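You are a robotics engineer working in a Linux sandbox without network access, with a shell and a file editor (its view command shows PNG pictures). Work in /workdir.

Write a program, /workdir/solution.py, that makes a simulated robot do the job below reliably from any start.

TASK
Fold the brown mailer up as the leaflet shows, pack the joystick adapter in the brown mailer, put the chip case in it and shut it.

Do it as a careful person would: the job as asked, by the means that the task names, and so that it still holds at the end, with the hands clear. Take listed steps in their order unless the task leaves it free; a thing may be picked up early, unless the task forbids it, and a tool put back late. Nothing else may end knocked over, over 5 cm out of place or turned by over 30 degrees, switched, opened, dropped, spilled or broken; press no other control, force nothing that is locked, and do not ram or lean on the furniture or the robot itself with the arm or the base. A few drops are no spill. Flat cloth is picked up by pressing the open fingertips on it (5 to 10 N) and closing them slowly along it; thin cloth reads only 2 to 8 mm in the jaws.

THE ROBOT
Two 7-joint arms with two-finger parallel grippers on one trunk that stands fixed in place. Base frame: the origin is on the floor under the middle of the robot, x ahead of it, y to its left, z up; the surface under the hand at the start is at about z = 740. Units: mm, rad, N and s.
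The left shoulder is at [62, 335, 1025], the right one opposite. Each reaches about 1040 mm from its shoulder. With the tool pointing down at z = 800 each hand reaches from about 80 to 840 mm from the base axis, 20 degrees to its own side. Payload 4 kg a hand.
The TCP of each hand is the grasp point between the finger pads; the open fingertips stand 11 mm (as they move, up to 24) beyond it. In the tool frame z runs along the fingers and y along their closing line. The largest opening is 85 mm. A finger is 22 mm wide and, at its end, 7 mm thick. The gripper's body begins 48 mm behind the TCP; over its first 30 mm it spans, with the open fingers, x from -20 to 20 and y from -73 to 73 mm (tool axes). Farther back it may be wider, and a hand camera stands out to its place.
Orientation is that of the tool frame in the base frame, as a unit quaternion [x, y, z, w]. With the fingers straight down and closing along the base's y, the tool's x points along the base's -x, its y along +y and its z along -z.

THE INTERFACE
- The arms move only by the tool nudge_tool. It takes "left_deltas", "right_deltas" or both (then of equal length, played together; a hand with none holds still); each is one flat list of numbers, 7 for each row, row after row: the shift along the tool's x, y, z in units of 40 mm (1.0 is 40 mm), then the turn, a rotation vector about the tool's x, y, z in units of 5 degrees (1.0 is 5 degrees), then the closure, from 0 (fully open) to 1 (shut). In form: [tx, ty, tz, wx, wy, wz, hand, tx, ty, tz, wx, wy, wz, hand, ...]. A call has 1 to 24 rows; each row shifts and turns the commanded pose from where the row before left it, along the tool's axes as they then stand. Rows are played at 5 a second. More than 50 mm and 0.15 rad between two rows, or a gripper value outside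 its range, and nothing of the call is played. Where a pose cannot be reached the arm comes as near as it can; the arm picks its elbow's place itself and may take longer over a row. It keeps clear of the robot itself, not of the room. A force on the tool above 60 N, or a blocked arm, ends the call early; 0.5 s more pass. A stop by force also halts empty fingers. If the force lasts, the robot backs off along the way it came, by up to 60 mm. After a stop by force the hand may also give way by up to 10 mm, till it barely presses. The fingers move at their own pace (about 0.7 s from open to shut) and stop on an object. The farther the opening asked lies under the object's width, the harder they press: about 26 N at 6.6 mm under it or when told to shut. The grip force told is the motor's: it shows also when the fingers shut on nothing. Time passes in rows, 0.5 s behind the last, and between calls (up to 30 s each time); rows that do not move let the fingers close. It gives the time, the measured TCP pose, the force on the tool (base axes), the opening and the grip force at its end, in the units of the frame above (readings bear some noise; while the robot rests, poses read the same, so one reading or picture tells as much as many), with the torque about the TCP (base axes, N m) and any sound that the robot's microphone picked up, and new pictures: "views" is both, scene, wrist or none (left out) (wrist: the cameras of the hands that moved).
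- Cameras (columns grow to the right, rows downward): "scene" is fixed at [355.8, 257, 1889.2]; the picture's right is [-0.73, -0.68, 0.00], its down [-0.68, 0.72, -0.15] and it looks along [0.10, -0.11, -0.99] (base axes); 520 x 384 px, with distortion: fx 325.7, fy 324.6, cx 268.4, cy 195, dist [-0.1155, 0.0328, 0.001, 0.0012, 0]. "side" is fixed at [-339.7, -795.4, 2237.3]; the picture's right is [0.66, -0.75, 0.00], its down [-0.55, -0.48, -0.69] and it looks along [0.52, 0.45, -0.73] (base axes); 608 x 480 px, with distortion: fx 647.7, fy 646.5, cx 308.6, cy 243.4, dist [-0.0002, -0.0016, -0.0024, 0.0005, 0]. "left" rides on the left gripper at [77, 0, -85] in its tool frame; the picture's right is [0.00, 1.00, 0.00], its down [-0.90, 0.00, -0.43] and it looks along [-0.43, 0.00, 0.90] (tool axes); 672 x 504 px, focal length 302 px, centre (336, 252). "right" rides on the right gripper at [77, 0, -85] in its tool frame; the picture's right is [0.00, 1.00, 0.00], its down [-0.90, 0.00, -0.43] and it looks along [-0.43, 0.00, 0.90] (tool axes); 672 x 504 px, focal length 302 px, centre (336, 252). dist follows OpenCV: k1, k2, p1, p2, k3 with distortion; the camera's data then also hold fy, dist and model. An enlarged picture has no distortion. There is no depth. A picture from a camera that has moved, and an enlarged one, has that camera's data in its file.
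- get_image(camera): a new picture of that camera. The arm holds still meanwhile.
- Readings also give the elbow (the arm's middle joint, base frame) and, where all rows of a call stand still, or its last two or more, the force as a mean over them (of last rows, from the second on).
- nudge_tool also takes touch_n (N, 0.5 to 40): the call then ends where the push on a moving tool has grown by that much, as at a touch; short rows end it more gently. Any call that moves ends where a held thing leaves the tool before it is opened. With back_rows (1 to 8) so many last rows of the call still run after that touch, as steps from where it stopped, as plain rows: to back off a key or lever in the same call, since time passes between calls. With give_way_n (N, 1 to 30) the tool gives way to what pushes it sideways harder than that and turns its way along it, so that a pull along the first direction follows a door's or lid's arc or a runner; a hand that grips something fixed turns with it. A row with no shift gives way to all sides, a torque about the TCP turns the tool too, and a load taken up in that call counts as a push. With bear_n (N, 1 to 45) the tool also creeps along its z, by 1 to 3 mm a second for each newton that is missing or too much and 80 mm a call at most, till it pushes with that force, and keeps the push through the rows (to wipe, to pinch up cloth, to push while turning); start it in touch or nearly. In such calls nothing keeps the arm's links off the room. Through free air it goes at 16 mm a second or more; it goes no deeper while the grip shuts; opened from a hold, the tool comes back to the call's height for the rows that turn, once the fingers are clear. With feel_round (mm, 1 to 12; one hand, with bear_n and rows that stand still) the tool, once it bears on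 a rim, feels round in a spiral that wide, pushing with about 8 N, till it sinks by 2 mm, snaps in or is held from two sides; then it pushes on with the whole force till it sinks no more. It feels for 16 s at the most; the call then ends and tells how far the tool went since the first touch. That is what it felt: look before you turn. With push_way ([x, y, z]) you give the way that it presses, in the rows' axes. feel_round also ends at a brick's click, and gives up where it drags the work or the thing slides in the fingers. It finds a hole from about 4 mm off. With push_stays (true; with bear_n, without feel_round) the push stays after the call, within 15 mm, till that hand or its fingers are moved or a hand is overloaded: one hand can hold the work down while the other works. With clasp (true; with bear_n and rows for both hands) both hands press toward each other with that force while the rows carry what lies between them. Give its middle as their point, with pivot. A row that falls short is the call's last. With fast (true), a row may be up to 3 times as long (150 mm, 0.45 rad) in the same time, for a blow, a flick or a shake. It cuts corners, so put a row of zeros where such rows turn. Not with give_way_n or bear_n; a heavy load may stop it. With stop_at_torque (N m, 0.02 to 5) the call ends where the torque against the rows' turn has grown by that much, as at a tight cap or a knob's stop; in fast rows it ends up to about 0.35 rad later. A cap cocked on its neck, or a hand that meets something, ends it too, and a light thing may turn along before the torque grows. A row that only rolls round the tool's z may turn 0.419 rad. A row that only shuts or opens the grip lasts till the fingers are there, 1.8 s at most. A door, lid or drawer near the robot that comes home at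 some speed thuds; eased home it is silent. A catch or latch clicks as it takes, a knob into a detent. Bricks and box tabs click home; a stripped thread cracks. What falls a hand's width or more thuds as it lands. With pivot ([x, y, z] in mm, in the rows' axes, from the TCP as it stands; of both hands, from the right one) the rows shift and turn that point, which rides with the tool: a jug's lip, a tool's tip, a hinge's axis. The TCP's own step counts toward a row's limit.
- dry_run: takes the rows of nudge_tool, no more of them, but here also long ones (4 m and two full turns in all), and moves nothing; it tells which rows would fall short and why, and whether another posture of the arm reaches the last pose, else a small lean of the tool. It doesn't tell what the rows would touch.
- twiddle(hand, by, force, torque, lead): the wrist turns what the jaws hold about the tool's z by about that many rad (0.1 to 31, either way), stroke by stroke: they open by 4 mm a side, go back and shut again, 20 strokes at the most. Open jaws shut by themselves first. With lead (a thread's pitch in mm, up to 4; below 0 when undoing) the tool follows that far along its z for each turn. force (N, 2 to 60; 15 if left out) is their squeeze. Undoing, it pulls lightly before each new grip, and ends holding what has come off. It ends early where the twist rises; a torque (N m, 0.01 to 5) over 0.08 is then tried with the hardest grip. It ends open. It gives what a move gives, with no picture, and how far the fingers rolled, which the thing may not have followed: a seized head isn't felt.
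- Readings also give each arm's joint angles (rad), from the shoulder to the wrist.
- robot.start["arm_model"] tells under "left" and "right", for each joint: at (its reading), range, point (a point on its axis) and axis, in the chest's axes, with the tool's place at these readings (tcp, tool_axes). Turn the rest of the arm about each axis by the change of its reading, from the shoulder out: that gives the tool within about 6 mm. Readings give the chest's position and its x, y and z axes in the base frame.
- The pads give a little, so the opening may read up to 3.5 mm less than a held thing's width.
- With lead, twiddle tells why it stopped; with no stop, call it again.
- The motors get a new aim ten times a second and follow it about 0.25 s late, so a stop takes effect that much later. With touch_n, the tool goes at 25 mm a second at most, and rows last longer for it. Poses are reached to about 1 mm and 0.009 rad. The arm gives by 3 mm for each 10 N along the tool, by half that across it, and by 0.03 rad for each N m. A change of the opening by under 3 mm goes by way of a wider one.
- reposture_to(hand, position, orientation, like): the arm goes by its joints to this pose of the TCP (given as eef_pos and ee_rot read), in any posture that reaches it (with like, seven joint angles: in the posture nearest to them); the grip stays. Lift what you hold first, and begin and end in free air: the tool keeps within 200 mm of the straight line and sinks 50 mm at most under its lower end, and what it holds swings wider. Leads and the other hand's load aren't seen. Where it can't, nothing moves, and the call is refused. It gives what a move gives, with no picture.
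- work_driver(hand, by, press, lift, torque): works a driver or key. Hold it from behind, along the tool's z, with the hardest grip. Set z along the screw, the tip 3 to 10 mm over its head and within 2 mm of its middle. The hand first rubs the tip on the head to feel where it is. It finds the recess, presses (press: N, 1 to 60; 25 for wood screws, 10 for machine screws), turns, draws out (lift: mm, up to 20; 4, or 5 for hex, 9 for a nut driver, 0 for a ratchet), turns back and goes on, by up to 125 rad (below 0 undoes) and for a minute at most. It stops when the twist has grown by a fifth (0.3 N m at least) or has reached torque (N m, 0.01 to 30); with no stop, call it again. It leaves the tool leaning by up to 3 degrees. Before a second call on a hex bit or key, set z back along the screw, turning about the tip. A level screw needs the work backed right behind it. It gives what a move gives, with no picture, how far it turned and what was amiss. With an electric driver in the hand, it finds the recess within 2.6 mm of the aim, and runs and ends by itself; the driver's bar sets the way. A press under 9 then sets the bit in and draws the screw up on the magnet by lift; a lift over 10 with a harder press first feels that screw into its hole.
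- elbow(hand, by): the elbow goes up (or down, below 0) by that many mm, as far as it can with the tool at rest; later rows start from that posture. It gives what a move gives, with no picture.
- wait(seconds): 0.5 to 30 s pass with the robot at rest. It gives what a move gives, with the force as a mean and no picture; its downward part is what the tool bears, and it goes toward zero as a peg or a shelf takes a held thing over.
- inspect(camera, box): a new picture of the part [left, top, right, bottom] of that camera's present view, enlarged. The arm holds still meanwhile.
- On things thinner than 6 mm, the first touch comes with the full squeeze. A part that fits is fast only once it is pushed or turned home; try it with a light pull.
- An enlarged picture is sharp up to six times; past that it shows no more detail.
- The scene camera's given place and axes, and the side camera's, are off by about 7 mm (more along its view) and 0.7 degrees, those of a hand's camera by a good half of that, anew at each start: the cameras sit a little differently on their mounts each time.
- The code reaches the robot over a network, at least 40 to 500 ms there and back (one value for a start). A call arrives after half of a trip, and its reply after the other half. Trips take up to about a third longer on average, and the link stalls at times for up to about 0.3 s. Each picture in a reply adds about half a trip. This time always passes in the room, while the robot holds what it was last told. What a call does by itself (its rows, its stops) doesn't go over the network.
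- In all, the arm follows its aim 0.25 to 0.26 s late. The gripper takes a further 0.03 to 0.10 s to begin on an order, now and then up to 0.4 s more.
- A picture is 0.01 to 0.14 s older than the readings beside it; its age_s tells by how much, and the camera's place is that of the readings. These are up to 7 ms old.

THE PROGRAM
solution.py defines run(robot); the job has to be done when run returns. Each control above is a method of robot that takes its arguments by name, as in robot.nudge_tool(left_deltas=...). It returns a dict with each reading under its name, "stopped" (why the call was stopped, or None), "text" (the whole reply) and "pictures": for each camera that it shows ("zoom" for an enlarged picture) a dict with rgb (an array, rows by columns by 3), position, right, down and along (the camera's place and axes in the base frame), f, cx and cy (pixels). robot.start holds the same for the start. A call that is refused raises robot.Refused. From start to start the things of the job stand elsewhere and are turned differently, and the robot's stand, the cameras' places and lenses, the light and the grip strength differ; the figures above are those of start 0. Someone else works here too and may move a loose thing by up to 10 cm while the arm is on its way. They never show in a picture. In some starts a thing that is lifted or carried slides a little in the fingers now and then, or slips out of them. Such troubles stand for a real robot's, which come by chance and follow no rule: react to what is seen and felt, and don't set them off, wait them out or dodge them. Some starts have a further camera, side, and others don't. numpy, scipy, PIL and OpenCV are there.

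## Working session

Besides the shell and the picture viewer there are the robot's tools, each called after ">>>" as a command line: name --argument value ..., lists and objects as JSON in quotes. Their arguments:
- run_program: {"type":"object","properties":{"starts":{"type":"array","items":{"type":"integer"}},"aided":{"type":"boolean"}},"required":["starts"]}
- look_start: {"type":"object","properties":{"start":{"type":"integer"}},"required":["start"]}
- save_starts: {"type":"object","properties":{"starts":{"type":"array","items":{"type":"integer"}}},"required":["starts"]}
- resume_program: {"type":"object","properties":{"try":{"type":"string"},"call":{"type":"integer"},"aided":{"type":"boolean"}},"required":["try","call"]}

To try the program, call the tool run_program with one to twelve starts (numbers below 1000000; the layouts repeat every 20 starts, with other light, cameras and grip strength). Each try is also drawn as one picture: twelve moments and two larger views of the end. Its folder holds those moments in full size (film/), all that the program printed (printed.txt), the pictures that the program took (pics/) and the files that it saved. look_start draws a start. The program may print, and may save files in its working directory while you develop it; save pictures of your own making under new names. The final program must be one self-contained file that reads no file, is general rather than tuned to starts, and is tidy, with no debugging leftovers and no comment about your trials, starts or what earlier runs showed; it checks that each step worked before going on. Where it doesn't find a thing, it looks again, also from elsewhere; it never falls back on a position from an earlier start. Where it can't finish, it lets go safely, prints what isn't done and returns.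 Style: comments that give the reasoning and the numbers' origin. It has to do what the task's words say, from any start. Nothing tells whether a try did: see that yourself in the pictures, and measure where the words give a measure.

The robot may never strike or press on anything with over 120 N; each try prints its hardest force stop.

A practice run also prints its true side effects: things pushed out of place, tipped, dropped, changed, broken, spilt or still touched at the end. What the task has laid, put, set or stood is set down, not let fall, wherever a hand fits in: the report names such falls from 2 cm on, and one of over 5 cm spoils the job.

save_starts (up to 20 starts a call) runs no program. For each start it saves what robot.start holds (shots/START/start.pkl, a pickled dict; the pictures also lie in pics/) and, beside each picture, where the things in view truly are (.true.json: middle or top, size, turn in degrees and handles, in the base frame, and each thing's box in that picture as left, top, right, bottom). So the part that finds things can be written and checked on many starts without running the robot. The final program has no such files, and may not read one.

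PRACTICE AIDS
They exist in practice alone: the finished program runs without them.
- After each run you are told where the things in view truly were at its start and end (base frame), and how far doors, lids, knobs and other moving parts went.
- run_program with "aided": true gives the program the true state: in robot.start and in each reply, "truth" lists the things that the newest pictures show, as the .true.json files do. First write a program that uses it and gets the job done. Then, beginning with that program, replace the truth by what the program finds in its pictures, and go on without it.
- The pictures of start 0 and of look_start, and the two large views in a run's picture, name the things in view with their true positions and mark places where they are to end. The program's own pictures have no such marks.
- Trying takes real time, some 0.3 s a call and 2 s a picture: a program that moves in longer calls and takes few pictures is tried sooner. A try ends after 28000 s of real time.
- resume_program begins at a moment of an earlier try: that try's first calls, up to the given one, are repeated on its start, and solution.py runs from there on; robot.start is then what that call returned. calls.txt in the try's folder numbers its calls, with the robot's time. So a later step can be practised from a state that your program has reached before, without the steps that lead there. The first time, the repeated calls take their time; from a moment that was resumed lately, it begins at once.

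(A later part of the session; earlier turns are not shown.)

>>> run_program --starts '[0,5,9,11,13]' --aided true

```text
start 0: the program ran to its end; ended at 489 s after 181 calls; force stops 0; side effects: pk chips on the floor; picture: runs/046_start0/film.png
truly, at the start (base frame, mm): brown mailer middle [528.0, 219.0, 741.0], turned -35.0 degrees; joystick adapter middle [461.0, 457.0, 748.0], turned 143.0 degrees; brown mailer inside top [531.0, 222.0, 743.0], turned -35.0 degrees; chip case middle [545.0, -115.0, 748.0], turned 120.0 degrees; teal club t-shirt middle [668.0, -507.0, 766.0]; brown mailer left lid wing middle [543.0, 420.0, 741.0], turned to 0.0 degrees (shut 90.0, open 0.0); brown mailer left back ear middle [484.0, 355.0, 741.0], turned to 0.0 degrees (shut 90.0, open 0.0); brown mailer left inner wall middle [372.0, 329.0, 741.0], turned to 0.0 degrees (shut 90.0, open 0.0); brown mailer left wall top middle [399.0, 310.0, 741.0], turned to 0.0 degrees (shut 90.0, open 0.0); brown mailer left outer wall middle [427.0, 290.0, 741.0], turned to -0.0 degrees (shut 90.0, open 0.0); brown mailer lid middle [628.0, 360.0, 741.0], turned to -0.0 degrees (shut 90.0, open 0.0); brown mailer back wall middle [578.0, 290.0, 741.0], turned to -0.0 degrees (shut 90.0, open 0.0); brown mailer tuck flap middle [675.0, 426.0, 741.0], turned to -0.0 degrees (shut 90.0, open 0.0); brown mailer left front ear middle [385.0, 215.0, 741.0], turned to -0.0 degrees (shut 90.0, open 0.0); brown mailer right lid wing middle [713.0, 300.0, 741.0], turned to 0.0 degrees (shut 90.0, open 0.0); brown mailer front wall middle [478.0, 148.0, 741.0], turned to 0.0 degrees (shut 90.0, open 0.0)
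truly, at the end (base frame, mm): brown mailer middle [414.0, -158.0, 741.0], turned 36.0 degrees; joystick adapter middle [438.0, -141.0, 751.0], turned 35.0 degrees; brown mailer inside top [412.0, -154.0, 743.0], turned 36.0 degrees; chip case middle [317.0, -230.0, 19.0], turned -65.0 degrees; brown mailer left wall top middle [341.0, -210.0, 803.0], turned to 80.4 degrees (shut 90.0, open 0.0); brown mailer left outer wall middle [338.0, -212.0, 772.0], turned to 89.6 degrees (shut 90.0, open 0.0); brown mailer left inner wall middle [343.0, -208.0, 774.0], turned to 99.3 degrees (shut 90.0, open 0.0); brown mailer left front ear middle [359.0, -236.0, 771.0], turned to 89.5 degrees (shut 90.0, open 0.0); brown mailer left back ear middle [321.0, -183.0, 772.0], turned to 89.5 degrees (shut 90.0, open 0.0); brown mailer left lid wing middle [280.0, -150.0, 853.0], turned to -1.5 degrees (shut 90.0, open 0.0); brown mailer front wall middle [447.0, -204.0, 772.0], turned to 90.0 degrees (shut 90.0, open 0.0); brown mailer back wall middle [380.0, -110.0, 772.0], turned to 86.0 degrees (shut 90.0, open 0.0); brown mailer right lid wing middle [450.0, -29.0, 853.0], turned to 0.2 degrees (shut 90.0, open 0.0); brown mailer lid middle [365.0, -90.0, 852.0], turned to -20.2 degrees (shut 90.0, open 0.0); brown mailer tuck flap middle [348.0, -66.0, 928.0], turned to 8.9 degrees (shut 90.0, open 0.0); brown mailer right wall top middle [487.0, -105.0, 803.0], turned to 82.3 degrees (shut 90.0, open 0.0)
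truly, parts that move: brown mailer left lid wing turns from 90 (shut) to 0 (open) degrees: 0 at the start, -1.6 to 1.5 on the way, -1.5 at the end; brown mailer left back ear turns from 90 (shut) to 0 (open) degrees: 0 at the start, -55.7 to 163.4 on the way, 89.5 at the end; brown mailer left inner wall turns from 90 (shut) to 0 (open) degrees: 0 at the start, 0 to 116.5 on the way, 99.3 at the end; brown mailer left wall top turns from 90 (shut) to 0 (open) degrees: 0 at the start, 0 to 99 on the way, 80.4 at the end; brown mailer left outer wall turns from 90 (shut) to 0 (open) degrees: -0 at the start, -0 to 90.4 on the way, 89.6 at the end; brown mailer lid turns from 90 (shut) to 0 (open) degrees: -0 at the start, -39 to 12.3 on the way, -20.2 at the end; brown mailer back wall turns from 90 (shut) to 0 (open) degrees: -0 at the start, -0 to 154 on the way, 86 at the end; brown mailer tuck flap turns from 90 (shut) to 0 (open) degrees: -0 at the start, -0 to 30.1 on the way, 8.9 at the end
the chip case cannot be picked up

start 5: the program ran to its end; ended at 516 s after 193 calls; force stops 0; side effects: none; picture: runs/046_start5/film.png
truly, at the start (base frame, mm): brown mailer middle [583.0, 62.0, 741.0], turned 132.0 degrees; joystick adapter middle [564.0, 288.0, 748.0], turned 157.0 degrees; brown mailer inside top [580.0, 59.0, 743.0], turned 132.0 degrees; chip case middle [329.0, -197.0, 748.0], turned 6.0 degrees; brown mailer left lid wing middle [523.0, -131.0, 741.0], turned to 0.0 degrees (shut 90.0, open 0.0); brown mailer right inner wall middle [456.0, 205.0, 741.0], turned to 0.0 degrees (shut 90.0, open 0.0); brown mailer left back ear middle [596.0, -81.0, 741.0], turned to 0.0 degrees (shut 90.0, open 0.0); brown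 mailer right wall top middle [478.0, 180.0, 741.0], turned to 0.0 degrees (shut 90.0, open 0.0); brown mailer lid middle [454.0, -53.0, 741.0], turned to -0.0 degrees (shut 90.0, open 0.0); brown mailer tuck flap middle [393.0, -107.0, 741.0], turned to -0.0 degrees (shut 90.0, open 0.0); brown mailer right outer wall middle [501.0, 155.0, 741.0], turned to -0.0 degrees (shut 90.0, open 0.0); brown mailer right front ear middle [571.0, 205.0, 741.0], turned to -0.0 degrees (shut 90.0, open 0.0); brown mailer back wall middle [518.0, 4.0, 741.0], turned to -0.0 degrees (shut 90.0, open 0.0); brown mailer right back ear middle [443.0, 91.0, 741.0], turned to 0.0 degrees (shut 90.0, open 0.0); brown mailer left outer wall middle [666.0, -31.0, 741.0], turned to -0.0 degrees (shut 90.0, open 0.0); brown mailer left wall top middle [688.0, -56.0, 741.0], turned to 0.0 degrees (shut 90.0, open 0.0)
truly, at the end (base frame, mm): brown mailer middle [469.0, -13.0, 741.0], turned 87.0 degrees; joystick adapter middle [466.0, 19.0, 751.0], turned -92.0 degrees; brown mailer inside top [465.0, -13.0, 743.0], turned 87.0 degrees; chip case middle [464.0, -43.0, 751.0], turned -92.0 degrees; brown mailer tuck flap middle [530.0, -16.0, 861.0], turned to 43.9 degrees (shut 90.0, open 0.0); brown mailer lid middle [458.0, -13.0, 834.0], turned to 53.7 degrees (shut 90.0, open 0.0); brown mailer left lid wing middle [468.0, -96.0, 816.0], turned to 88.1 degrees (shut 90.0, open 0.0); brown mailer front wall middle [526.0, -16.0, 772.0], turned to 88.7 degrees (shut 90.0, open 0.0); brown mailer left wall top middle [465.0, -103.0, 803.0], turned to 80.7 degrees (shut 90.0, open 0.0); brown mailer left front ear middle [497.0, -105.0, 771.0], turned to 89.5 degrees (shut 90.0, open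 0.0); brown mailer right lid wing middle [475.0, 68.0, 816.0], turned to 90.3 degrees (shut 90.0, open 0.0); brown mailer left inner wall middle [465.0, -100.0, 774.0], turned to 98.6 degrees (shut 90.0, open 0.0); brown mailer left outer wall middle [465.0, -107.0, 772.0], turned to 89.6 degrees (shut 90.0, open 0.0); brown mailer right wall top middle [473.0, 77.0, 803.0], turned to 81.4 degrees (shut 90.0, open 0.0); brown mailer right front ear middle [505.0, 75.0, 771.0], turned to 89.5 degrees (shut 90.0, open 0.0); brown mailer left back ear middle [434.0, -102.0, 770.0], turned to 89.5 degrees (shut 90.0, open 0.0)
truly, parts that move: brown mailer left lid wing turns from 90 (shut) to 0 (open) degrees: 0 at the start, 0 to 156.7 on the way, 88.1 at the end; brown mailer right inner wall turns from 90 (shut) to 0 (open) degrees: 0 at the start, 0 to 114 on the way, 97.8 at the end; brown mailer left back ear turns from 90 (shut) to 0 (open) degrees: 0 at the start, -52.6 to 160.2 on the way, 89.5 at the end; brown mailer right wall top turns from 90 (shut) to 0 (open) degrees: 0 at the start, 0 to 99.3 on the way, 81.4 at the end; brown mailer lid turns from 90 (shut) to 0 (open) degrees: -0 at the start, -38.4 to 86.4 on the way, 53.7 at the end; brown mailer tuck flap turns from 90 (shut) to 0 (open) degrees: -0 at the start, -0 to 108 on the way, 43.9 at the end; brown mailer right outer wall turns from 90 (shut) to 0 (open) degrees: -0 at the start, -0 to 90.4 on the way, 89.6 at the end; brown mailer right front ear turns from 90 (shut) to 0 (open) degrees: -0 at the start, -32.7 to 161.9 on the way, 89.5 at the end
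lid is at 53.7

start 9: the program ran to its end; ended at 530 s after 200 calls; force stops 0; side effects: none; picture: runs/046_start9/film.png
truly, at the start (base frame, mm): brown mailer middle [403.0, 192.0, 741.0], turned 175.0 degrees; joystick adapter middle [339.0, 412.0, 748.0], turned -120.0 degrees; brown mailer inside top [403.0, 188.0, 743.0], turned 175.0 degrees; chip case middle [411.0, -147.0, 748.0], turned 82.0 degrees; brown mailer right front ear middle [295.0, 287.0, 741.0], turned to -0.0 degrees (shut 90.0, open 0.0); brown mailer front wall middle [410.0, 279.0, 741.0], turned to 0.0 degrees (shut 90.0, open 0.0); brown mailer lid middle [389.0, 20.0, 741.0], turned to -0.0 degrees (shut 90.0, open 0.0); brown mailer back wall middle [396.0, 105.0, 741.0], turned to -0.0 degrees (shut 90.0, open 0.0); brown mailer right lid wing middle [285.0, 28.0, 741.0], turned to 0.0 degrees (shut 90.0, open 0.0); brown mailer tuck flap middle [383.0, -61.0, 741.0], turned to -0.0 degrees (shut 90.0, open 0.0); brown mailer right outer wall middle [279.0, 202.0, 741.0], turned to -0.0 degrees (shut 90.0, open 0.0); brown mailer right back ear middle [282.0, 116.0, 741.0], turned to 0.0 degrees (shut 90.0, open 0.0); brown mailer left lid wing middle [493.0, 11.0, 741.0], turned to 0.0 degrees (shut 90.0, open 0.0); brown mailer left front ear middle [524.0, 268.0, 741.0], turned to -0.0 degrees (shut 90.0, open 0.0); brown mailer right wall top middle [246.0, 205.0, 741.0], turned to -0.0 degrees (shut 90.0, open 0.0); brown mailer left back ear middle [511.0, 98.0, 741.0], turned to 0.0 degrees (shut 90.0, open 0.0)
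truly, at the end (base frame, mm): brown mailer middle [456.0, -12.0, 741.0], turned 90.0 degrees; joystick adapter middle [454.0, 17.0, 751.0], turned -90.0 degrees; brown mailer inside top [452.0, -12.0, 743.0], turned 90.0 degrees; chip case middle [454.0, -43.0, 751.0], turned 90.0 degrees; brown mailer left wall top middle [455.0, -102.0, 803.0], turned to 82.6 degrees (shut 90.0, open 0.0); brown mailer right wall top middle [456.0, 78.0, 803.0], turned to 84.5 degrees (shut 90.0, open 0.0); brown mailer left front ear middle [487.0, -102.0, 771.0], turned to 89.5 degrees (shut 90.0, open 0.0); brown mailer right front ear middle [488.0, 78.0, 771.0], turned to 89.5 degrees (shut 90.0, open 0.0); brown mailer left outer wall middle [455.0, -105.0, 772.0], turned to 89.6 degrees (shut 90.0, open 0.0); brown mailer right outer wall middle [456.0, 82.0, 772.0], turned to 89.6 degrees (shut 90.0, open 0.0); brown mailer left lid wing middle [455.0, -94.0, 778.0], turned to 89.0 degrees (shut 90.0, open 0.0); brown mailer left inner wall middle [455.0, -98.0, 773.0], turned to 96.6 degrees (shut 90.0, open 0.0); brown mailer right lid wing middle [456.0, 71.0, 778.0], turned to 89.0 degrees (shut 90.0, open 0.0); brown mailer right inner wall middle [456.0, 75.0, 773.0], turned to 94.8 degrees (shut 90.0, open 0.0); brown mailer left back ear middle [424.0, -102.0, 770.0], turned to 89.5 degrees (shut 90.0, open 0.0); brown mailer right back ear middle [425.0, 78.0, 770.0], turned to 89.5 degrees (shut 90.0, open 0.0)
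truly, parts that move: brown mailer right front ear turns from 90 (shut) to 0 (open) degrees: -0 at the start, -20.8 to 163.2 on the way, 89.5 at the end; brown mailer front wall turns from 90 (shut) to 0 (open) degrees: 0 at the start, 0 to 143.8 on the way, 89.1 at the end; brown mailer lid turns from 90 (shut) to 0 (open) degrees: -0 at the start, -40.5 to 91.2 on the way, 91.2 at the end; brown mailer back wall turns from 90 (shut) to 0 (open) degrees: -0 at the start, -0 to 154.4 on the way, 91.2 at the end; brown mailer right lid wing turns from 90 (shut) to 0 (open) degrees: 0 at the start, -3.3 to 156.1 on the way, 89 at the end; brown mailer tuck flap turns from 90 (shut) to 0 (open) degrees: -0 at the start, -0 to 108.3 on the way, 88.4 at the end; brown mailer right outer wall turns from 90 (shut) to 0 (open) degrees: -0 at the start, -0 to 90.4 on the way, 89.6 at the end; brown mailer right back ear turns from 90 (shut) to 0 (open) degrees: 0 at the start, -57.1 to 160.6 on the way, 89.5 at the end

start 11: the program ran to its end; ended at 185 s after 72 calls; force stops 0; side effects: none; picture: runs/046_start11/film.png
truly, at the start (base frame, mm): brown mailer middle [563.0, 175.0, 741.0], turned -88.0 degrees; joystick adapter middle [785.0, 424.0, 748.0], turned 94.0 degrees; brown mailer inside top [567.0, 175.0, 743.0], turned -88.0 degrees; chip case middle [609.0, -160.0, 748.0], turned -170.0 degrees; brown mailer left inner wall middle [557.0, 366.0, 741.0], turned to 0.0 degrees (shut 90.0, open 0.0); brown mailer left wall top middle [558.0, 333.0, 741.0], turned to 0.0 degrees (shut 90.0, open 0.0); brown mailer left front ear middle [474.0, 287.0, 741.0], turned to -0.0 degrees (shut 90.0, open 0.0); brown mailer left outer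 wall middle [559.0, 299.0, 741.0], turned to -0.0 degrees (shut 90.0, open 0.0); teal club t-shirt middle [718.0, -557.0, 766.0]; brown mailer left back ear middle [645.0, 292.0, 741.0], turned to 0.0 degrees (shut 90.0, open 0.0); brown mailer front wall middle [476.0, 173.0, 741.0], turned to 0.0 degrees (shut 90.0, open 0.0); brown mailer left lid wing middle [733.0, 284.0, 741.0], turned to 0.0 degrees (shut 90.0, open 0.0); brown mailer back wall middle [650.0, 178.0, 741.0], turned to -0.0 degrees (shut 90.0, open 0.0)
truly, at the end (base frame, mm): brown mailer middle [589.0, -13.0, 741.0], turned 178.0 degrees; joystick adapter middle [785.0, 424.0, 748.0], turned 94.0 degrees; brown mailer inside top [589.0, -17.0, 743.0], turned 178.0 degrees; chip case middle [465.0, -364.0, 748.0], turned 90.0 degrees; brown mailer lid middle [587.0, -97.0, 853.0], turned to -18.1 degrees (shut 90.0, open 0.0); brown mailer back wall middle [587.0, -72.0, 772.0], turned to 84.9 degrees (shut 90.0, open 0.0); brown mailer front wall middle [591.0, 73.0, 747.0], turned to 10.1 degrees (shut 90.0, open 0.0); brown mailer right lid wing middle [482.0, -94.0, 853.0], turned to 0.2 degrees (shut 90.0, open 0.0); brown mailer right back ear middle [475.0, -81.0, 770.0], turned to -28.0 degrees (shut 90.0, open 0.0); brown mailer right outer wall middle [465.0, -10.0, 742.0], turned to 0.5 degrees (shut 90.0, open 0.0); brown mailer right front ear middle [477.0, 75.0, 747.0], turned to 0.1 degrees (shut 90.0, open 0.0); brown mailer tuck flap middle [586.0, -125.0, 929.0], turned to 7.3 degrees (shut 90.0, open 0.0); brown mailer left lid wing middle [691.0, -100.0, 853.0], turned to 0.1 degrees (shut 90.0, open 0.0); brown mailer left back ear middle [699.0, -87.0, 770.0], turned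 to -28.0 degrees (shut 90.0, open 0.0); brown mailer right wall top middle [431.0, -9.0, 742.0], turned to 0.1 degrees (shut 90.0, open 0.0); brown mailer left outer wall middle [713.0, -17.0, 742.0], turned to 0.4 degrees (shut 90.0, open 0.0)
truly, parts that move: brown mailer left inner wall turns from 90 (shut) to 0 (open) degrees: 0 at the start, 0 to 0 on the way, 0 at the end; brown mailer left wall top turns from 90 (shut) to 0 (open) degrees: 0 at the start, 0 to 0.1 on the way, -0 at the end; brown mailer left front ear turns from 90 (shut) to 0 (open) degrees: -0 at the start, -0 to 1 on the way, 0.3 at the end; brown mailer left outer wall turns from 90 (shut) to 0 (open) degrees: -0 at the start, -0 to 0.6 on the way, 0.4 at the end; brown mailer left back ear turns from 90 (shut) to 0 (open) degrees: 0 at the start, -51.9 to 0.1 on the way, -28 at the end; brown mailer front wall turns from 90 (shut) to 0 (open) degrees: 0 at the start, 0 to 27.3 on the way, 10.1 at the end; brown mailer left lid wing turns from 90 (shut) to 0 (open) degrees: 0 at the start, 0 to 0.1 on the way, 0.1 at the end; brown mailer back wall turns from 90 (shut) to 0 (open) degrees: -0 at the start, -0 to 152.9 on the way, 84.9 at the end
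front is at 10.1

start 13: the program ran to its end; ended at 241 s after 102 calls; force stops 0; side effects: mailer front is still touched; picture: runs/046_start13/film.png
truly, at the start (base frame, mm): brown mailer middle [469.0, 41.0, 741.0], turned 33.0 degrees; joystick adapter middle [519.0, 412.0, 748.0], turned 4.0 degrees; brown mailer inside top [466.0, 45.0, 743.0], turned 33.0 degrees; chip case middle [474.0, -206.0, 748.0], turned -108.0 degrees; brown mailer left front ear middle [419.0, -93.0, 741.0], turned to -0.0 degrees (shut 90.0, open 0.0); brown mailer front wall middle [516.0, -31.0, 741.0], turned to 0.0 degrees (shut 90.0, open 0.0); brown mailer right lid wing middle [461.0, 243.0, 741.0], turned to 0.0 degrees (shut 90.0, open 0.0); brown mailer right back ear middle [518.0, 176.0, 741.0], turned to 0.0 degrees (shut 90.0, open 0.0); brown mailer lid middle [374.0, 186.0, 741.0], turned to -0.0 degrees (shut 90.0, open 0.0); brown mailer left outer wall middle [365.0, -27.0, 741.0], turned to -0.0 degrees (shut 90.0, open 0.0); brown mailer tuck flap middle [329.0, 254.0, 741.0], turned to -0.0 degrees (shut 90.0, open 0.0); brown mailer right front ear middle [612.0, 33.0, 741.0], turned to -0.0 degrees (shut 90.0, open 0.0); brown mailer left wall top middle [337.0, -45.0, 741.0], turned to 0.0 degrees (shut 90.0, open 0.0); brown mailer back wall middle [421.0, 114.0, 741.0], turned to -0.0 degrees (shut 90.0, open 0.0); brown mailer left inner wall middle [309.0, -63.0, 741.0], turned to 0.0 degrees (shut 90.0, open 0.0); brown mailer right wall top middle [601.0, 128.0, 741.0], turned to 0.0 degrees (shut 90.0, open 0.0)
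truly, at the end (base frame, mm): brown mailer middle [464.0, -10.0, 742.0], turned 90.0 degrees; joystick adapter middle [519.0, 412.0, 748.0], turned 4.0 degrees; brown mailer inside top [460.0, -10.0, 743.0], turned 90.0 degrees; chip case middle [341.0, -365.0, 748.0], turned -90.0 degrees; brown mailer front wall middle [521.0, -10.0, 772.0], turned to 90.2 degrees (shut 90.0, open 0.0); brown mailer right front ear middle [496.0, 82.0, 771.0], turned to 85.4 degrees (shut 90.0, open 0.0); brown mailer right outer wall middle [464.0, 114.0, 742.0], turned to 0.6 degrees (shut 90.0, open 0.0); brown mailer back wall middle [403.0, -10.0, 772.0], turned to 81.1 degrees (shut 90.0, open 0.0); brown mailer right wall top middle [464.0, 148.0, 742.0], turned to 0.1 degrees (shut 90.0, open 0.0); brown mailer right back ear middle [391.0, 102.0, 768.0], turned to -28.6 degrees (shut 90.0, open 0.0); brown mailer left front ear middle [526.0, -124.0, 771.0], turned to -13.4 degrees (shut 90.0, open 0.0); brown mailer lid middle [384.0, -10.0, 855.0], turned to -6.5 degrees (shut 90.0, open 0.0); brown mailer right lid wing middle [384.0, 95.0, 855.0], turned to 1.0 degrees (shut 90.0, open 0.0); brown mailer right inner wall middle [464.0, 182.0, 743.0], turned to -0.0 degrees (shut 90.0, open 0.0); brown mailer left inner wall middle [464.0, -201.0, 742.0], turned to -0.0 degrees (shut 90.0, open 0.0); brown mailer left wall top middle [464.0, -167.0, 742.0], turned to 0.1 degrees (shut 90.0, open 0.0)
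truly, parts that move: brown mailer left front ear turns from 90 (shut) to 0 (open) degrees: -0 at the start, -27.9 to 0.3 on the way, -13.4 at the end; brown mailer front wall turns from 90 (shut) to 0 (open) degrees: 0 at the start, 0 to 146.8 on the way, 90.2 at the end; brown mailer right lid wing turns from 90 (shut) to 0 (open) degrees: 0 at the start, 0 to 1 on the way, 1 at the end; brown mailer right back ear turns from 90 (shut) to 0 (open) degrees: 0 at the start, -52.5 to 0.4 on the way, -28.6 at the end; brown mailer lid turns from 90 (shut) to 0 (open) degrees: -0 at the start, -39 to 12.5 on the way, -6.5 at the end; brown mailer left outer wall turns from 90 (shut) to 0 (open) degrees: -0 at the start, -0 to 0.4 on the way, 0.2 at the end; brown mailer tuck flap turns from 90 (shut) to 0 (open) degrees: -0 at the start, -0 to 30.1 on the way, 7.8 at the end; brown mailer right front ear turns from 90 (shut) to 0 (open) degrees: -0 at the start, -27.9 to 160.8 on the way, 85.4 at the end
('ear', 1, 1) is at -28.6
```

```bash
cd /workdir && ls && wc -l src/*.py dev/*.py
```

```text
__pycache__
dev
pics
runs
shots
solution.py
src
start0
tmp
  269 src/10_motion.py
  107 src/20_blank.py
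  130 src/30_walls.py
  175 src/35_sides.py
   83 src/50_items.py
  107 src/60_lid.py
   28 dev/base0.py
   80 dev/base1.py
   61 dev/dbg.py
    3 dev/edges.py
   75 dev/geo.py
   16 dev/ik.py
   16 dev/mont.py
   35 dev/smoke.py
   54 dev/stage0.py
 1239 total
```

```bash
cd /workdir && cat src/00*.py src/10_motion.py src/20_blank.py 2>/dev/null
```

```text
import numpy as np
import cv2
from scipy.optimize import least_squares
from scipy.spatial.transform import Rotation

HANDS = ('left', 'right')
OTHER = {'left': 'right', 'right': 'left'}
TABLE = 740.0          # height of the table top in the base frame
OPEN = 85.0            # largest opening of the jaws
EASY_ROLL = {'left': -35.0, 'right': 35.0}     # camera bearing with the last joint in mid range
UP = np.array([0.0, 0.0, 1.0])
GIVE = 0.4             # mm that a stretched arm gives for each newton


class Trouble(Exception):
    """A step did not work and cannot be made good."""


def vec(*parts):
    return np.array(parts, float)


def sin(deg):
    return np.sin(np.radians(deg))


def cos(deg):
    return np.cos(np.radians(deg))


def wrap(deg):
    return (deg + 180) % 360 - 180


def turn(axis, deg):
    axis = np.asarray(axis, float)
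    return Rotation.from_rotvec(axis / np.linalg.norm(axis) * np.radians(deg)).as_matrix()


def attitude(camera, toward=0.0, lean=0.0):
    """Tool axes: fingers down, the hand camera at the bearing `camera`, then the
    wrist leant by `lean` degrees to the bearing `toward`."""
    x = vec(cos(camera), sin(camera), 0)
    upright = np.column_stack([x, np.cross(-UP, x), -UP])
    return turn((-sin(toward), cos(toward), 0), lean) @ upright


def tip_reach(width):
    """How far the fingertips stand beyond the TCP: they swing on links of 57.5 mm,
    from 11 mm when open to 24 mm when shut."""
    return np.sqrt(57.5 ** 2 - (width / 2 - 5.7) ** 2) - 33.2


class Frame:
    """A place on the table and a bearing; z counts from the table top."""

    def __init__(self, x, y, yaw):
        self.x, self.y, self.yaw = float(x), float(y), float(yaw)
        self.origin = vec(x, y, TABLE)
        self.axes = turn(UP, yaw)

    def out(self, point):
        return self.origin + np.asarray(point, float) @ self.axes.T

    def into(self, point):
        return (np.asarray(point, float) - self.origin) @ self.axes

    def near(self, other, distance, angle):
        return np.hypot(self.x - other.x, self.y - other.y) < distance and abs(wrap(self.yaw - other.yaw)) < angle

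    def pose(self, tip, axes, width, pad=0, rows=None):
        """The hand with the point between its fingertips at `tip`, or with `pad` +-1
        the end of the pad on that side of the tool's y."""
        axes = self.axes @ axes
        return Pose(self.out(tip) - axes[:, 1] * pad * width / 2, axes, width, rows)


ROOM = Frame(0, 0, 0)


class Pose:
    """A hand's pose in the base frame, and in how many rows to get there."""

    def __init__(self, tip, axes, width, rows=None):
        self.tip, self.axes, self.width, self.rows = tip, axes, float(width), rows

    @property
    def tcp(self):
        return self.tip - self.axes[:, 2] * tip_reach(self.width)

    def shifted(self, by=(0, 0, 0), width=None, rows=None):
        return Pose(self.tip + by, self.axes, self.width if width is None else width, rows)

    def pressing(self, force, rows=None):
        """The aim that makes the hand press with `force` on something at this pose."""
        return self.shifted(GIVE * force, rows=rows)


class Arms:
    """Plays paths of poses as rows, and keeps track of what each hand was last told."""

    def __init__(self, robot):
        self.robot = robot
        self.reply = robot.start
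        self.aim = {}
        for hand in HANDS:
            width = robot.start[hand + '_width']
            self.resync(hand, OPEN if width > 82 else width)

    def pose(self, hand):
        """The measured pose."""
        axes = Rotation.from_quat(self.reply[hand + '_ee_rot']).as_matrix()
        width = float(np.clip(self.reply[hand + '_width'], 0, OPEN))
        return Pose(self.reply[hand + '_eef_pos'] + axes[:, 2] * tip_reach(width), axes, width)

    def force(self, hand):
        return np.array(self.reply.get(hand + '_mean force', self.reply[hand + '_ft_force']), float)

    def resync(self, hand, width):
        """Rows count from the commanded pose: the measured one plus what the arm gives."""
        now, force = self.pose(hand), self.force(hand)
        aim = Pose(now.tcp + now.axes[:, 2] * tip_reach(width), now.axes, width)
        self.aim[hand] = aim.pressing(-force) if self.loaded(hand) else aim

    def loaded(self, hand):
        return np.linalg.norm(self.force(hand)) > 2.5      # the readings' noise is about 0.6 N

    def camera_bearing(self, hand):
        """The bearing of the hand camera, unwound by the wrist's last joint."""
        now = self.pose(hand)
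        forearm = now.tcp - now.axes[:, 2] * 310 - self.reply[hand + '_elbow']
        joint = np.degrees(self.reply[hand + '_joint angles'][6]) * (1 if hand == 'right' else -1)
        guess = np.degrees(np.arctan2(forearm[1], forearm[0])) + joint
        return guess + wrap(self.split(now.axes)[0] - guess)

    @staticmethod
    def split(axes):
        """The inverse of attitude()."""
        back = -axes[:, 2]
        toward = np.degrees(np.arctan2(back[1], back[0]))
        lean = np.degrees(np.arccos(np.clip(back[2], -1, 1)))
        x = turn((-sin(toward), cos(toward), 0), -lean) @ axes[:, 0]
        return np.degrees(np.arctan2(x[1], x[0])), toward, lean

    def rows(self, start, path, step):
        """Cuts a path into rows within the limits of 50 mm and 0.15 rad."""
        poses = [start]
        for goal in path:
            last = poses[-1]
            twist = Rotation.from_matrix(last.axes.T @ goal.axes).as_rotvec()
            reach = np.linalg.norm(goal.tcp - last.tcp)
            count = max(reach / 46, np.linalg.norm(twist) / 0.145, goal.rows or reach / step, 1)
            count = int(np.ceil(count - 1e-6))
            for i in range(1, count + 1):
                share = i / count
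                # Small changes of the opening go by way of a wider one, so they are made at once.
                steady = abs(goal.width - last.width) / count >= 3.5
                poses.append(Pose(last.tip + (goal.tip - last.tip) * share,
                                  last.axes @ Rotation.from_rotvec(twist * share).as_matrix(),
                                  last.width + (goal.width - last.width) * share if steady else goal.width))
        return poses

    @staticmethod
    def deltas(poses):
        flat = []
        for a, b in zip(poses, poses[1:]):
            flat += list(a.axes.T @ (b.tcp - a.tcp) / 40)
            flat += list(np.degrees(Rotation.from_matrix(a.axes.T @ b.axes).as_rotvec()) / 5)
            flat.append(1 - b.width / OPEN)
        return [float(x) for x in flat]

    def move(self, paths, step=40, **options):
        """Plays the hands' paths together. Returns False if a force or a touch ended it early."""
        poses = {hand: self.rows(self.aim[hand], path, step) for hand, path in paths.items()}
        count = max(map(len, poses.values())) - 1
        for row in poses.values():
            row += [row[-1]] * (count + 1 - len(row))
        views = options.pop('views', None)
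        for first in range(0, count, 24):
            part = {hand: row[first:first + 25] for hand, row in poses.items()}
            if views and first + 24 >= count:
                options['views'] = views
            self.reply = self.robot.nudge_tool(
                **{hand + '_deltas': self.deltas(row) for hand, row in part.items()}, **options)
            for hand, row in part.items():
                self.settle(hand, row[-1], bool(self.reply['stopped']) or 'bear_n' in options)
            if self.reply['stopped']:
                return False
        return True

    def settle(self, hand, aim, unsure):
        """Under load the aim is what was ordered. A free hand counts on from where it
        really is, which also cancels the millimetre or two by which it misses."""
        if unsure or not self.loaded(hand):
            self.resync(hand, aim.width)
        else:
            self.aim[hand] = aim.shifted()

    def press(self, hand, force):
        """Lowers the aim of a hand that touches something till it bears down with `force`."""
        for _ in range(3):
            missing = force - self.force(hand)[2]
            if abs(missing) < 0.15 * force:
                return
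            self.move({hand: [self.aim[hand].pressing(-missing * UP, rows=2)]})

    def wait(self, seconds):
        self.reply = self.robot.wait(seconds=seconds)

    def set_elbow(self, hand, inward=0.0):
        """Swings the elbow, with the tool at rest in free air, to `inward` mm inside the
        upright plane through shoulder and wrist. Rolls and leans carry it outward bit
        by bit, and there is a wall beside the table."""
        model = self.robot.start['arm_model'][hand]
        side = 1 if hand == 'left' else -1

        def chain(angles):
            axes, shift, joints = np.eye(3), np.zeros(3), []
            for point, axis, angle, at in zip(model['point'], model['axis'], angles, model['at']):
                joints.append(axes @ point + shift)
                step = turn(axis, np.degrees(angle - at))
                axes, shift = axes @ step, shift + axes @ (point - step @ point)
            shoulder, elbow, wrist = joints[1], joints[3], joints[5]
            across = np.cross(wrist - shoulder, UP) * side
            return axes @ model['tcp'] + shift, axes, (elbow - shoulder) @ across / np.linalg.norm(across)

        now = np.array(self.reply[hand + '_joint angles'])
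        tcp, axes, offset = chain(now)
        if abs(offset - inward) < 30:
            return

        def error(angles):
            other = chain(angles)
            return np.r_[other[0] - tcp, 300 * Rotation.from_matrix(axes.T @ other[1]).as_rotvec(),
                         0.2 * (other[2] - inward)]

        low, high = np.array(model['range']).T
        like = least_squares(error, np.clip(now, low + 0.11, high - 0.11), bounds=(low + 0.1, high - 0.1)).x
        aim = self.aim[hand]
        try:
            self.reply = self.robot.reposture_to(
                hand=hand, position=aim.tcp.tolist(), like=like.tolist(),
                orientation=Rotation.from_matrix(aim.axes).as_quat().tolist())
        except self.robot.Refused:
            return
        self.settle(hand, aim, False)

    def transit(self, hand, goal, height, bearing=None):
        """A path up to `height`, across and down to `goal`, rolling the wrist the way
        that keeps its last joint off its stops."""
        start = self.aim[hand]
        camera, toward, lean = self.split(goal.axes)
        camera = EASY_ROLL[hand] + wrap(camera - EASY_ROLL[hand]) if bearing is None else bearing
        camera0, toward0, lean0 = self.split(start.axes)
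        camera0 += 360 * round((self.camera_bearing(hand) - camera0) / 360)
        tilt0, tilt1 = lean0 * vec(cos(toward0), sin(toward0)), lean * vec(cos(toward), sin(toward))
        top0 = vec(*start.tip[:2], max(TABLE + height, start.tip[2]))
        top1 = vec(*goal.tip[:2], max(TABLE + height, goal.tip[2]))
        path = [Pose(top0, start.axes, start.width)] if top0[2] > start.tip[2] + 1 else []
        count = int(max(np.linalg.norm(top1 - top0) / 42, 1,
                        np.hypot(camera - camera0, np.linalg.norm(tilt1 - tilt0)) / 7.8) + 0.999)
        for share in np.arange(1, count + 1) / count:
            tilt = tilt0 + (tilt1 - tilt0) * share
            axes = attitude(camera0 + (camera - camera0) * share,
                            np.degrees(np.arctan2(tilt[1], tilt[0])), np.linalg.norm(tilt))
            path.append(Pose(top0 + (top1 - top0) * share, axes, goal.width, 1))
        if top1[2] > goal.tip[2] + 1:
            path.append(goal)
        return path


# ---------------------------------------------------------------- the mailer
# Its frame: u along the length, v toward the lid, from the middle of the floor.
# Sizes are those of the die-cut blank; hinges lie in the middle of the 3 mm card.
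CARD = 3.0
WALL_V = 56.5          # front and back hinges
WALL = 60.0            # height of the front wall
OVERFOLD = 152.0       # a wall folded this far springs back to upright
LID_END = 282.0        # far edge of the tuck flap
HALF_OUTLINE = [(0, -116.5), (90, -116.5), (113, -115), (141.5, -100), (141.5, -57.5), (154.5, -57.5),
                (161, -54), (219, -51), (219, 51), (161, 54), (154.5, 57.5), (141.5, 57.5), (141.5, 100),
                (113, 115), (88, 117), (107, 135), (124, 151), (133.5, 167), (133.5, 203), (82, 220),
                (77, 227), (77, 265), (72, 277), (60, 282), (0, 282)]
OUTLINE = np.array(HALF_OUTLINE + [(-u, v) for u, v in HALF_OUTLINE[-2:0:-1]])
NOOK = (141.5, 57.5)   # the inside corner between an ear and a side wall
WORK_YAW = -180.0      # lid to the right: there both hands can lean as far as the long walls need
SHOULDER = {'left': vec(62, 335), 'right': vec(62, -335)}


def work_place(edge):
    """Where the long walls are folded: the nooks on the table, the rest short of the leaflet."""
    return Frame(np.clip(450, edge + 170, edge + 200), -10, WORK_YAW)


def farthest(edge, yaw):
    """The leaflet stands 440 mm or more behind the table's edge."""
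    return edge + 425 - (OUTLINE @ (cos(yaw), -sin(yaw))).max()


def peg(box, nook, roll, clear=0.3, height=-2.0):
    """The outer finger of the open jaws standing in one of the four nooks, its pad on the
    ear's edge and its side on the side wall's. A lean of 4 degrees keeps the other
    finger off the card. It is aimed under the table top, or it might pass over the card."""
    axes = attitude(90 * roll, 90 - 90 * nook[0], 4)
    return box.pose((*(nook * (NOOK + vec(0, 11) + clear)), height), axes, OPEN, np.sign(axes[0, 1]) * nook[0])


def pegs_fit(box, nook, edge):
    """Whether the left hand can stand on the table in this nook and the right one opposite."""
    left, right = (box.out((*(side * nook * (121, 69)), 0))[:2] for side in (1, -1))
    spans = [np.linalg.norm(spot - SHOULDER[hand]) for hand, spot in zip(HANDS, (left, right))]
    nearest = box.x - abs((box.axes @ (*(nook * (145, 69)), 0))[0])
    return (left[1] - right[1] > 25 and nearest > max(edge + 15, 235)
            and 270 < min(spans) and max(spans) < 700)


def slide_route(box, nook, edge):
    """Places of the blank for as long as this hold lasts: straight to the middle of the
    table, then round, the way that does not swing the lid over the robot."""
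    goal, yaw = work_place(edge), wrap(box.yaw + 90) - 90
    route = [Frame(box.x, box.y, yaw)]
    for angle in np.linspace(yaw, goal.yaw, int(abs(yaw - goal.yaw) / 5) + 2):
        places = [Frame(x, goal.y, angle) for x in np.arange(farthest(edge, angle), edge + 65, -5)]
        places = [place for place in places if pegs_fit(place, nook, edge)]
        if not places or not pegs_fit(box, nook, edge):
            break
        route.append(min(places, key=lambda place: abs(place.x - goal.x)))
    return route


def best_nook(box, edge):
    goal = work_place(edge)
    routes = [(slide_route(box, vec(u, v), edge), vec(u, v)) for u in (-1, 1) for v in (-1, 1)]
    route, nook = min(routes, key=lambda r: (len(r[0]) < 2, abs(r[0][-1].yaw - goal.yaw), abs(r[0][-1].x - goal.x)))
    if len(route) < 2:
        raise Trouble('the blank lies out of reach')
    return route, nook


def slide_blank(arms, eyes, box, edge):
    """Cages the blank between two fingers in opposite nooks and carries it toward the
    work place. Returns where it is then."""
    route, nook = best_nook(box, edge)
    first, last = route[0], route[-1]
    middle = (first.yaw + last.yaw) / 2
    nooks = dict(zip(HANDS, (nook, -nook)))
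    roll = {hand: 1 if abs(wrap(middle + 90 - EASY_ROLL[hand])) < 90 else -1 for hand in HANDS}

    def pegs(place, *how, rows=None):
        return {hand: [peg(place, nooks[hand], roll[hand], *how).shifted(rows=rows)] for hand in HANDS}

    def play(steps):
        return arms.move({hand: [pose for step in steps for pose in step[hand]] for hand in HANDS})

    arms.move({hand: arms.transit(hand, pose, 130, EASY_ROLL[hand] + wrap(middle + 90 * roll[hand] - EASY_ROLL[hand]) + first.yaw - middle)
               for hand, (pose,) in pegs(first, 9, 90).items()})
    for hand in HANDS:
        arms.set_elbow(hand, 40)
    seen = eyes.locate(HANDS, first, {})
    if not seen.near(first, 30, 8):
        return seen
    first = Frame(seen.x, seen.y, first.yaw + wrap(seen.yaw - first.yaw))
    steps = [pegs(first, 9, 40), pegs(first, 9, 8), pegs(first, 9, rows=3), pegs(first, rows=3)]
    for before, place in zip([first] + route[1:], route[1:] + [last]):
        steps.append(pegs(place, rows=int(np.hypot(place.x - before.x, place.y - before.y) / 20) + 1))
    play(steps + [pegs(last, 5, rows=2), pegs(last, 5, 40, rows=2), pegs(last, 5, 170)])
    return eyes.locate(HANDS, last, {})


def bring_blank(arms, eyes, box, edge):
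    goal = work_place(edge)
    for _ in range(8):
        box = slide_blank(arms, eyes, box, edge)
        if box.near(goal, 20, 4):
            return box
    raise Trouble('the blank does not come to the work place')
```

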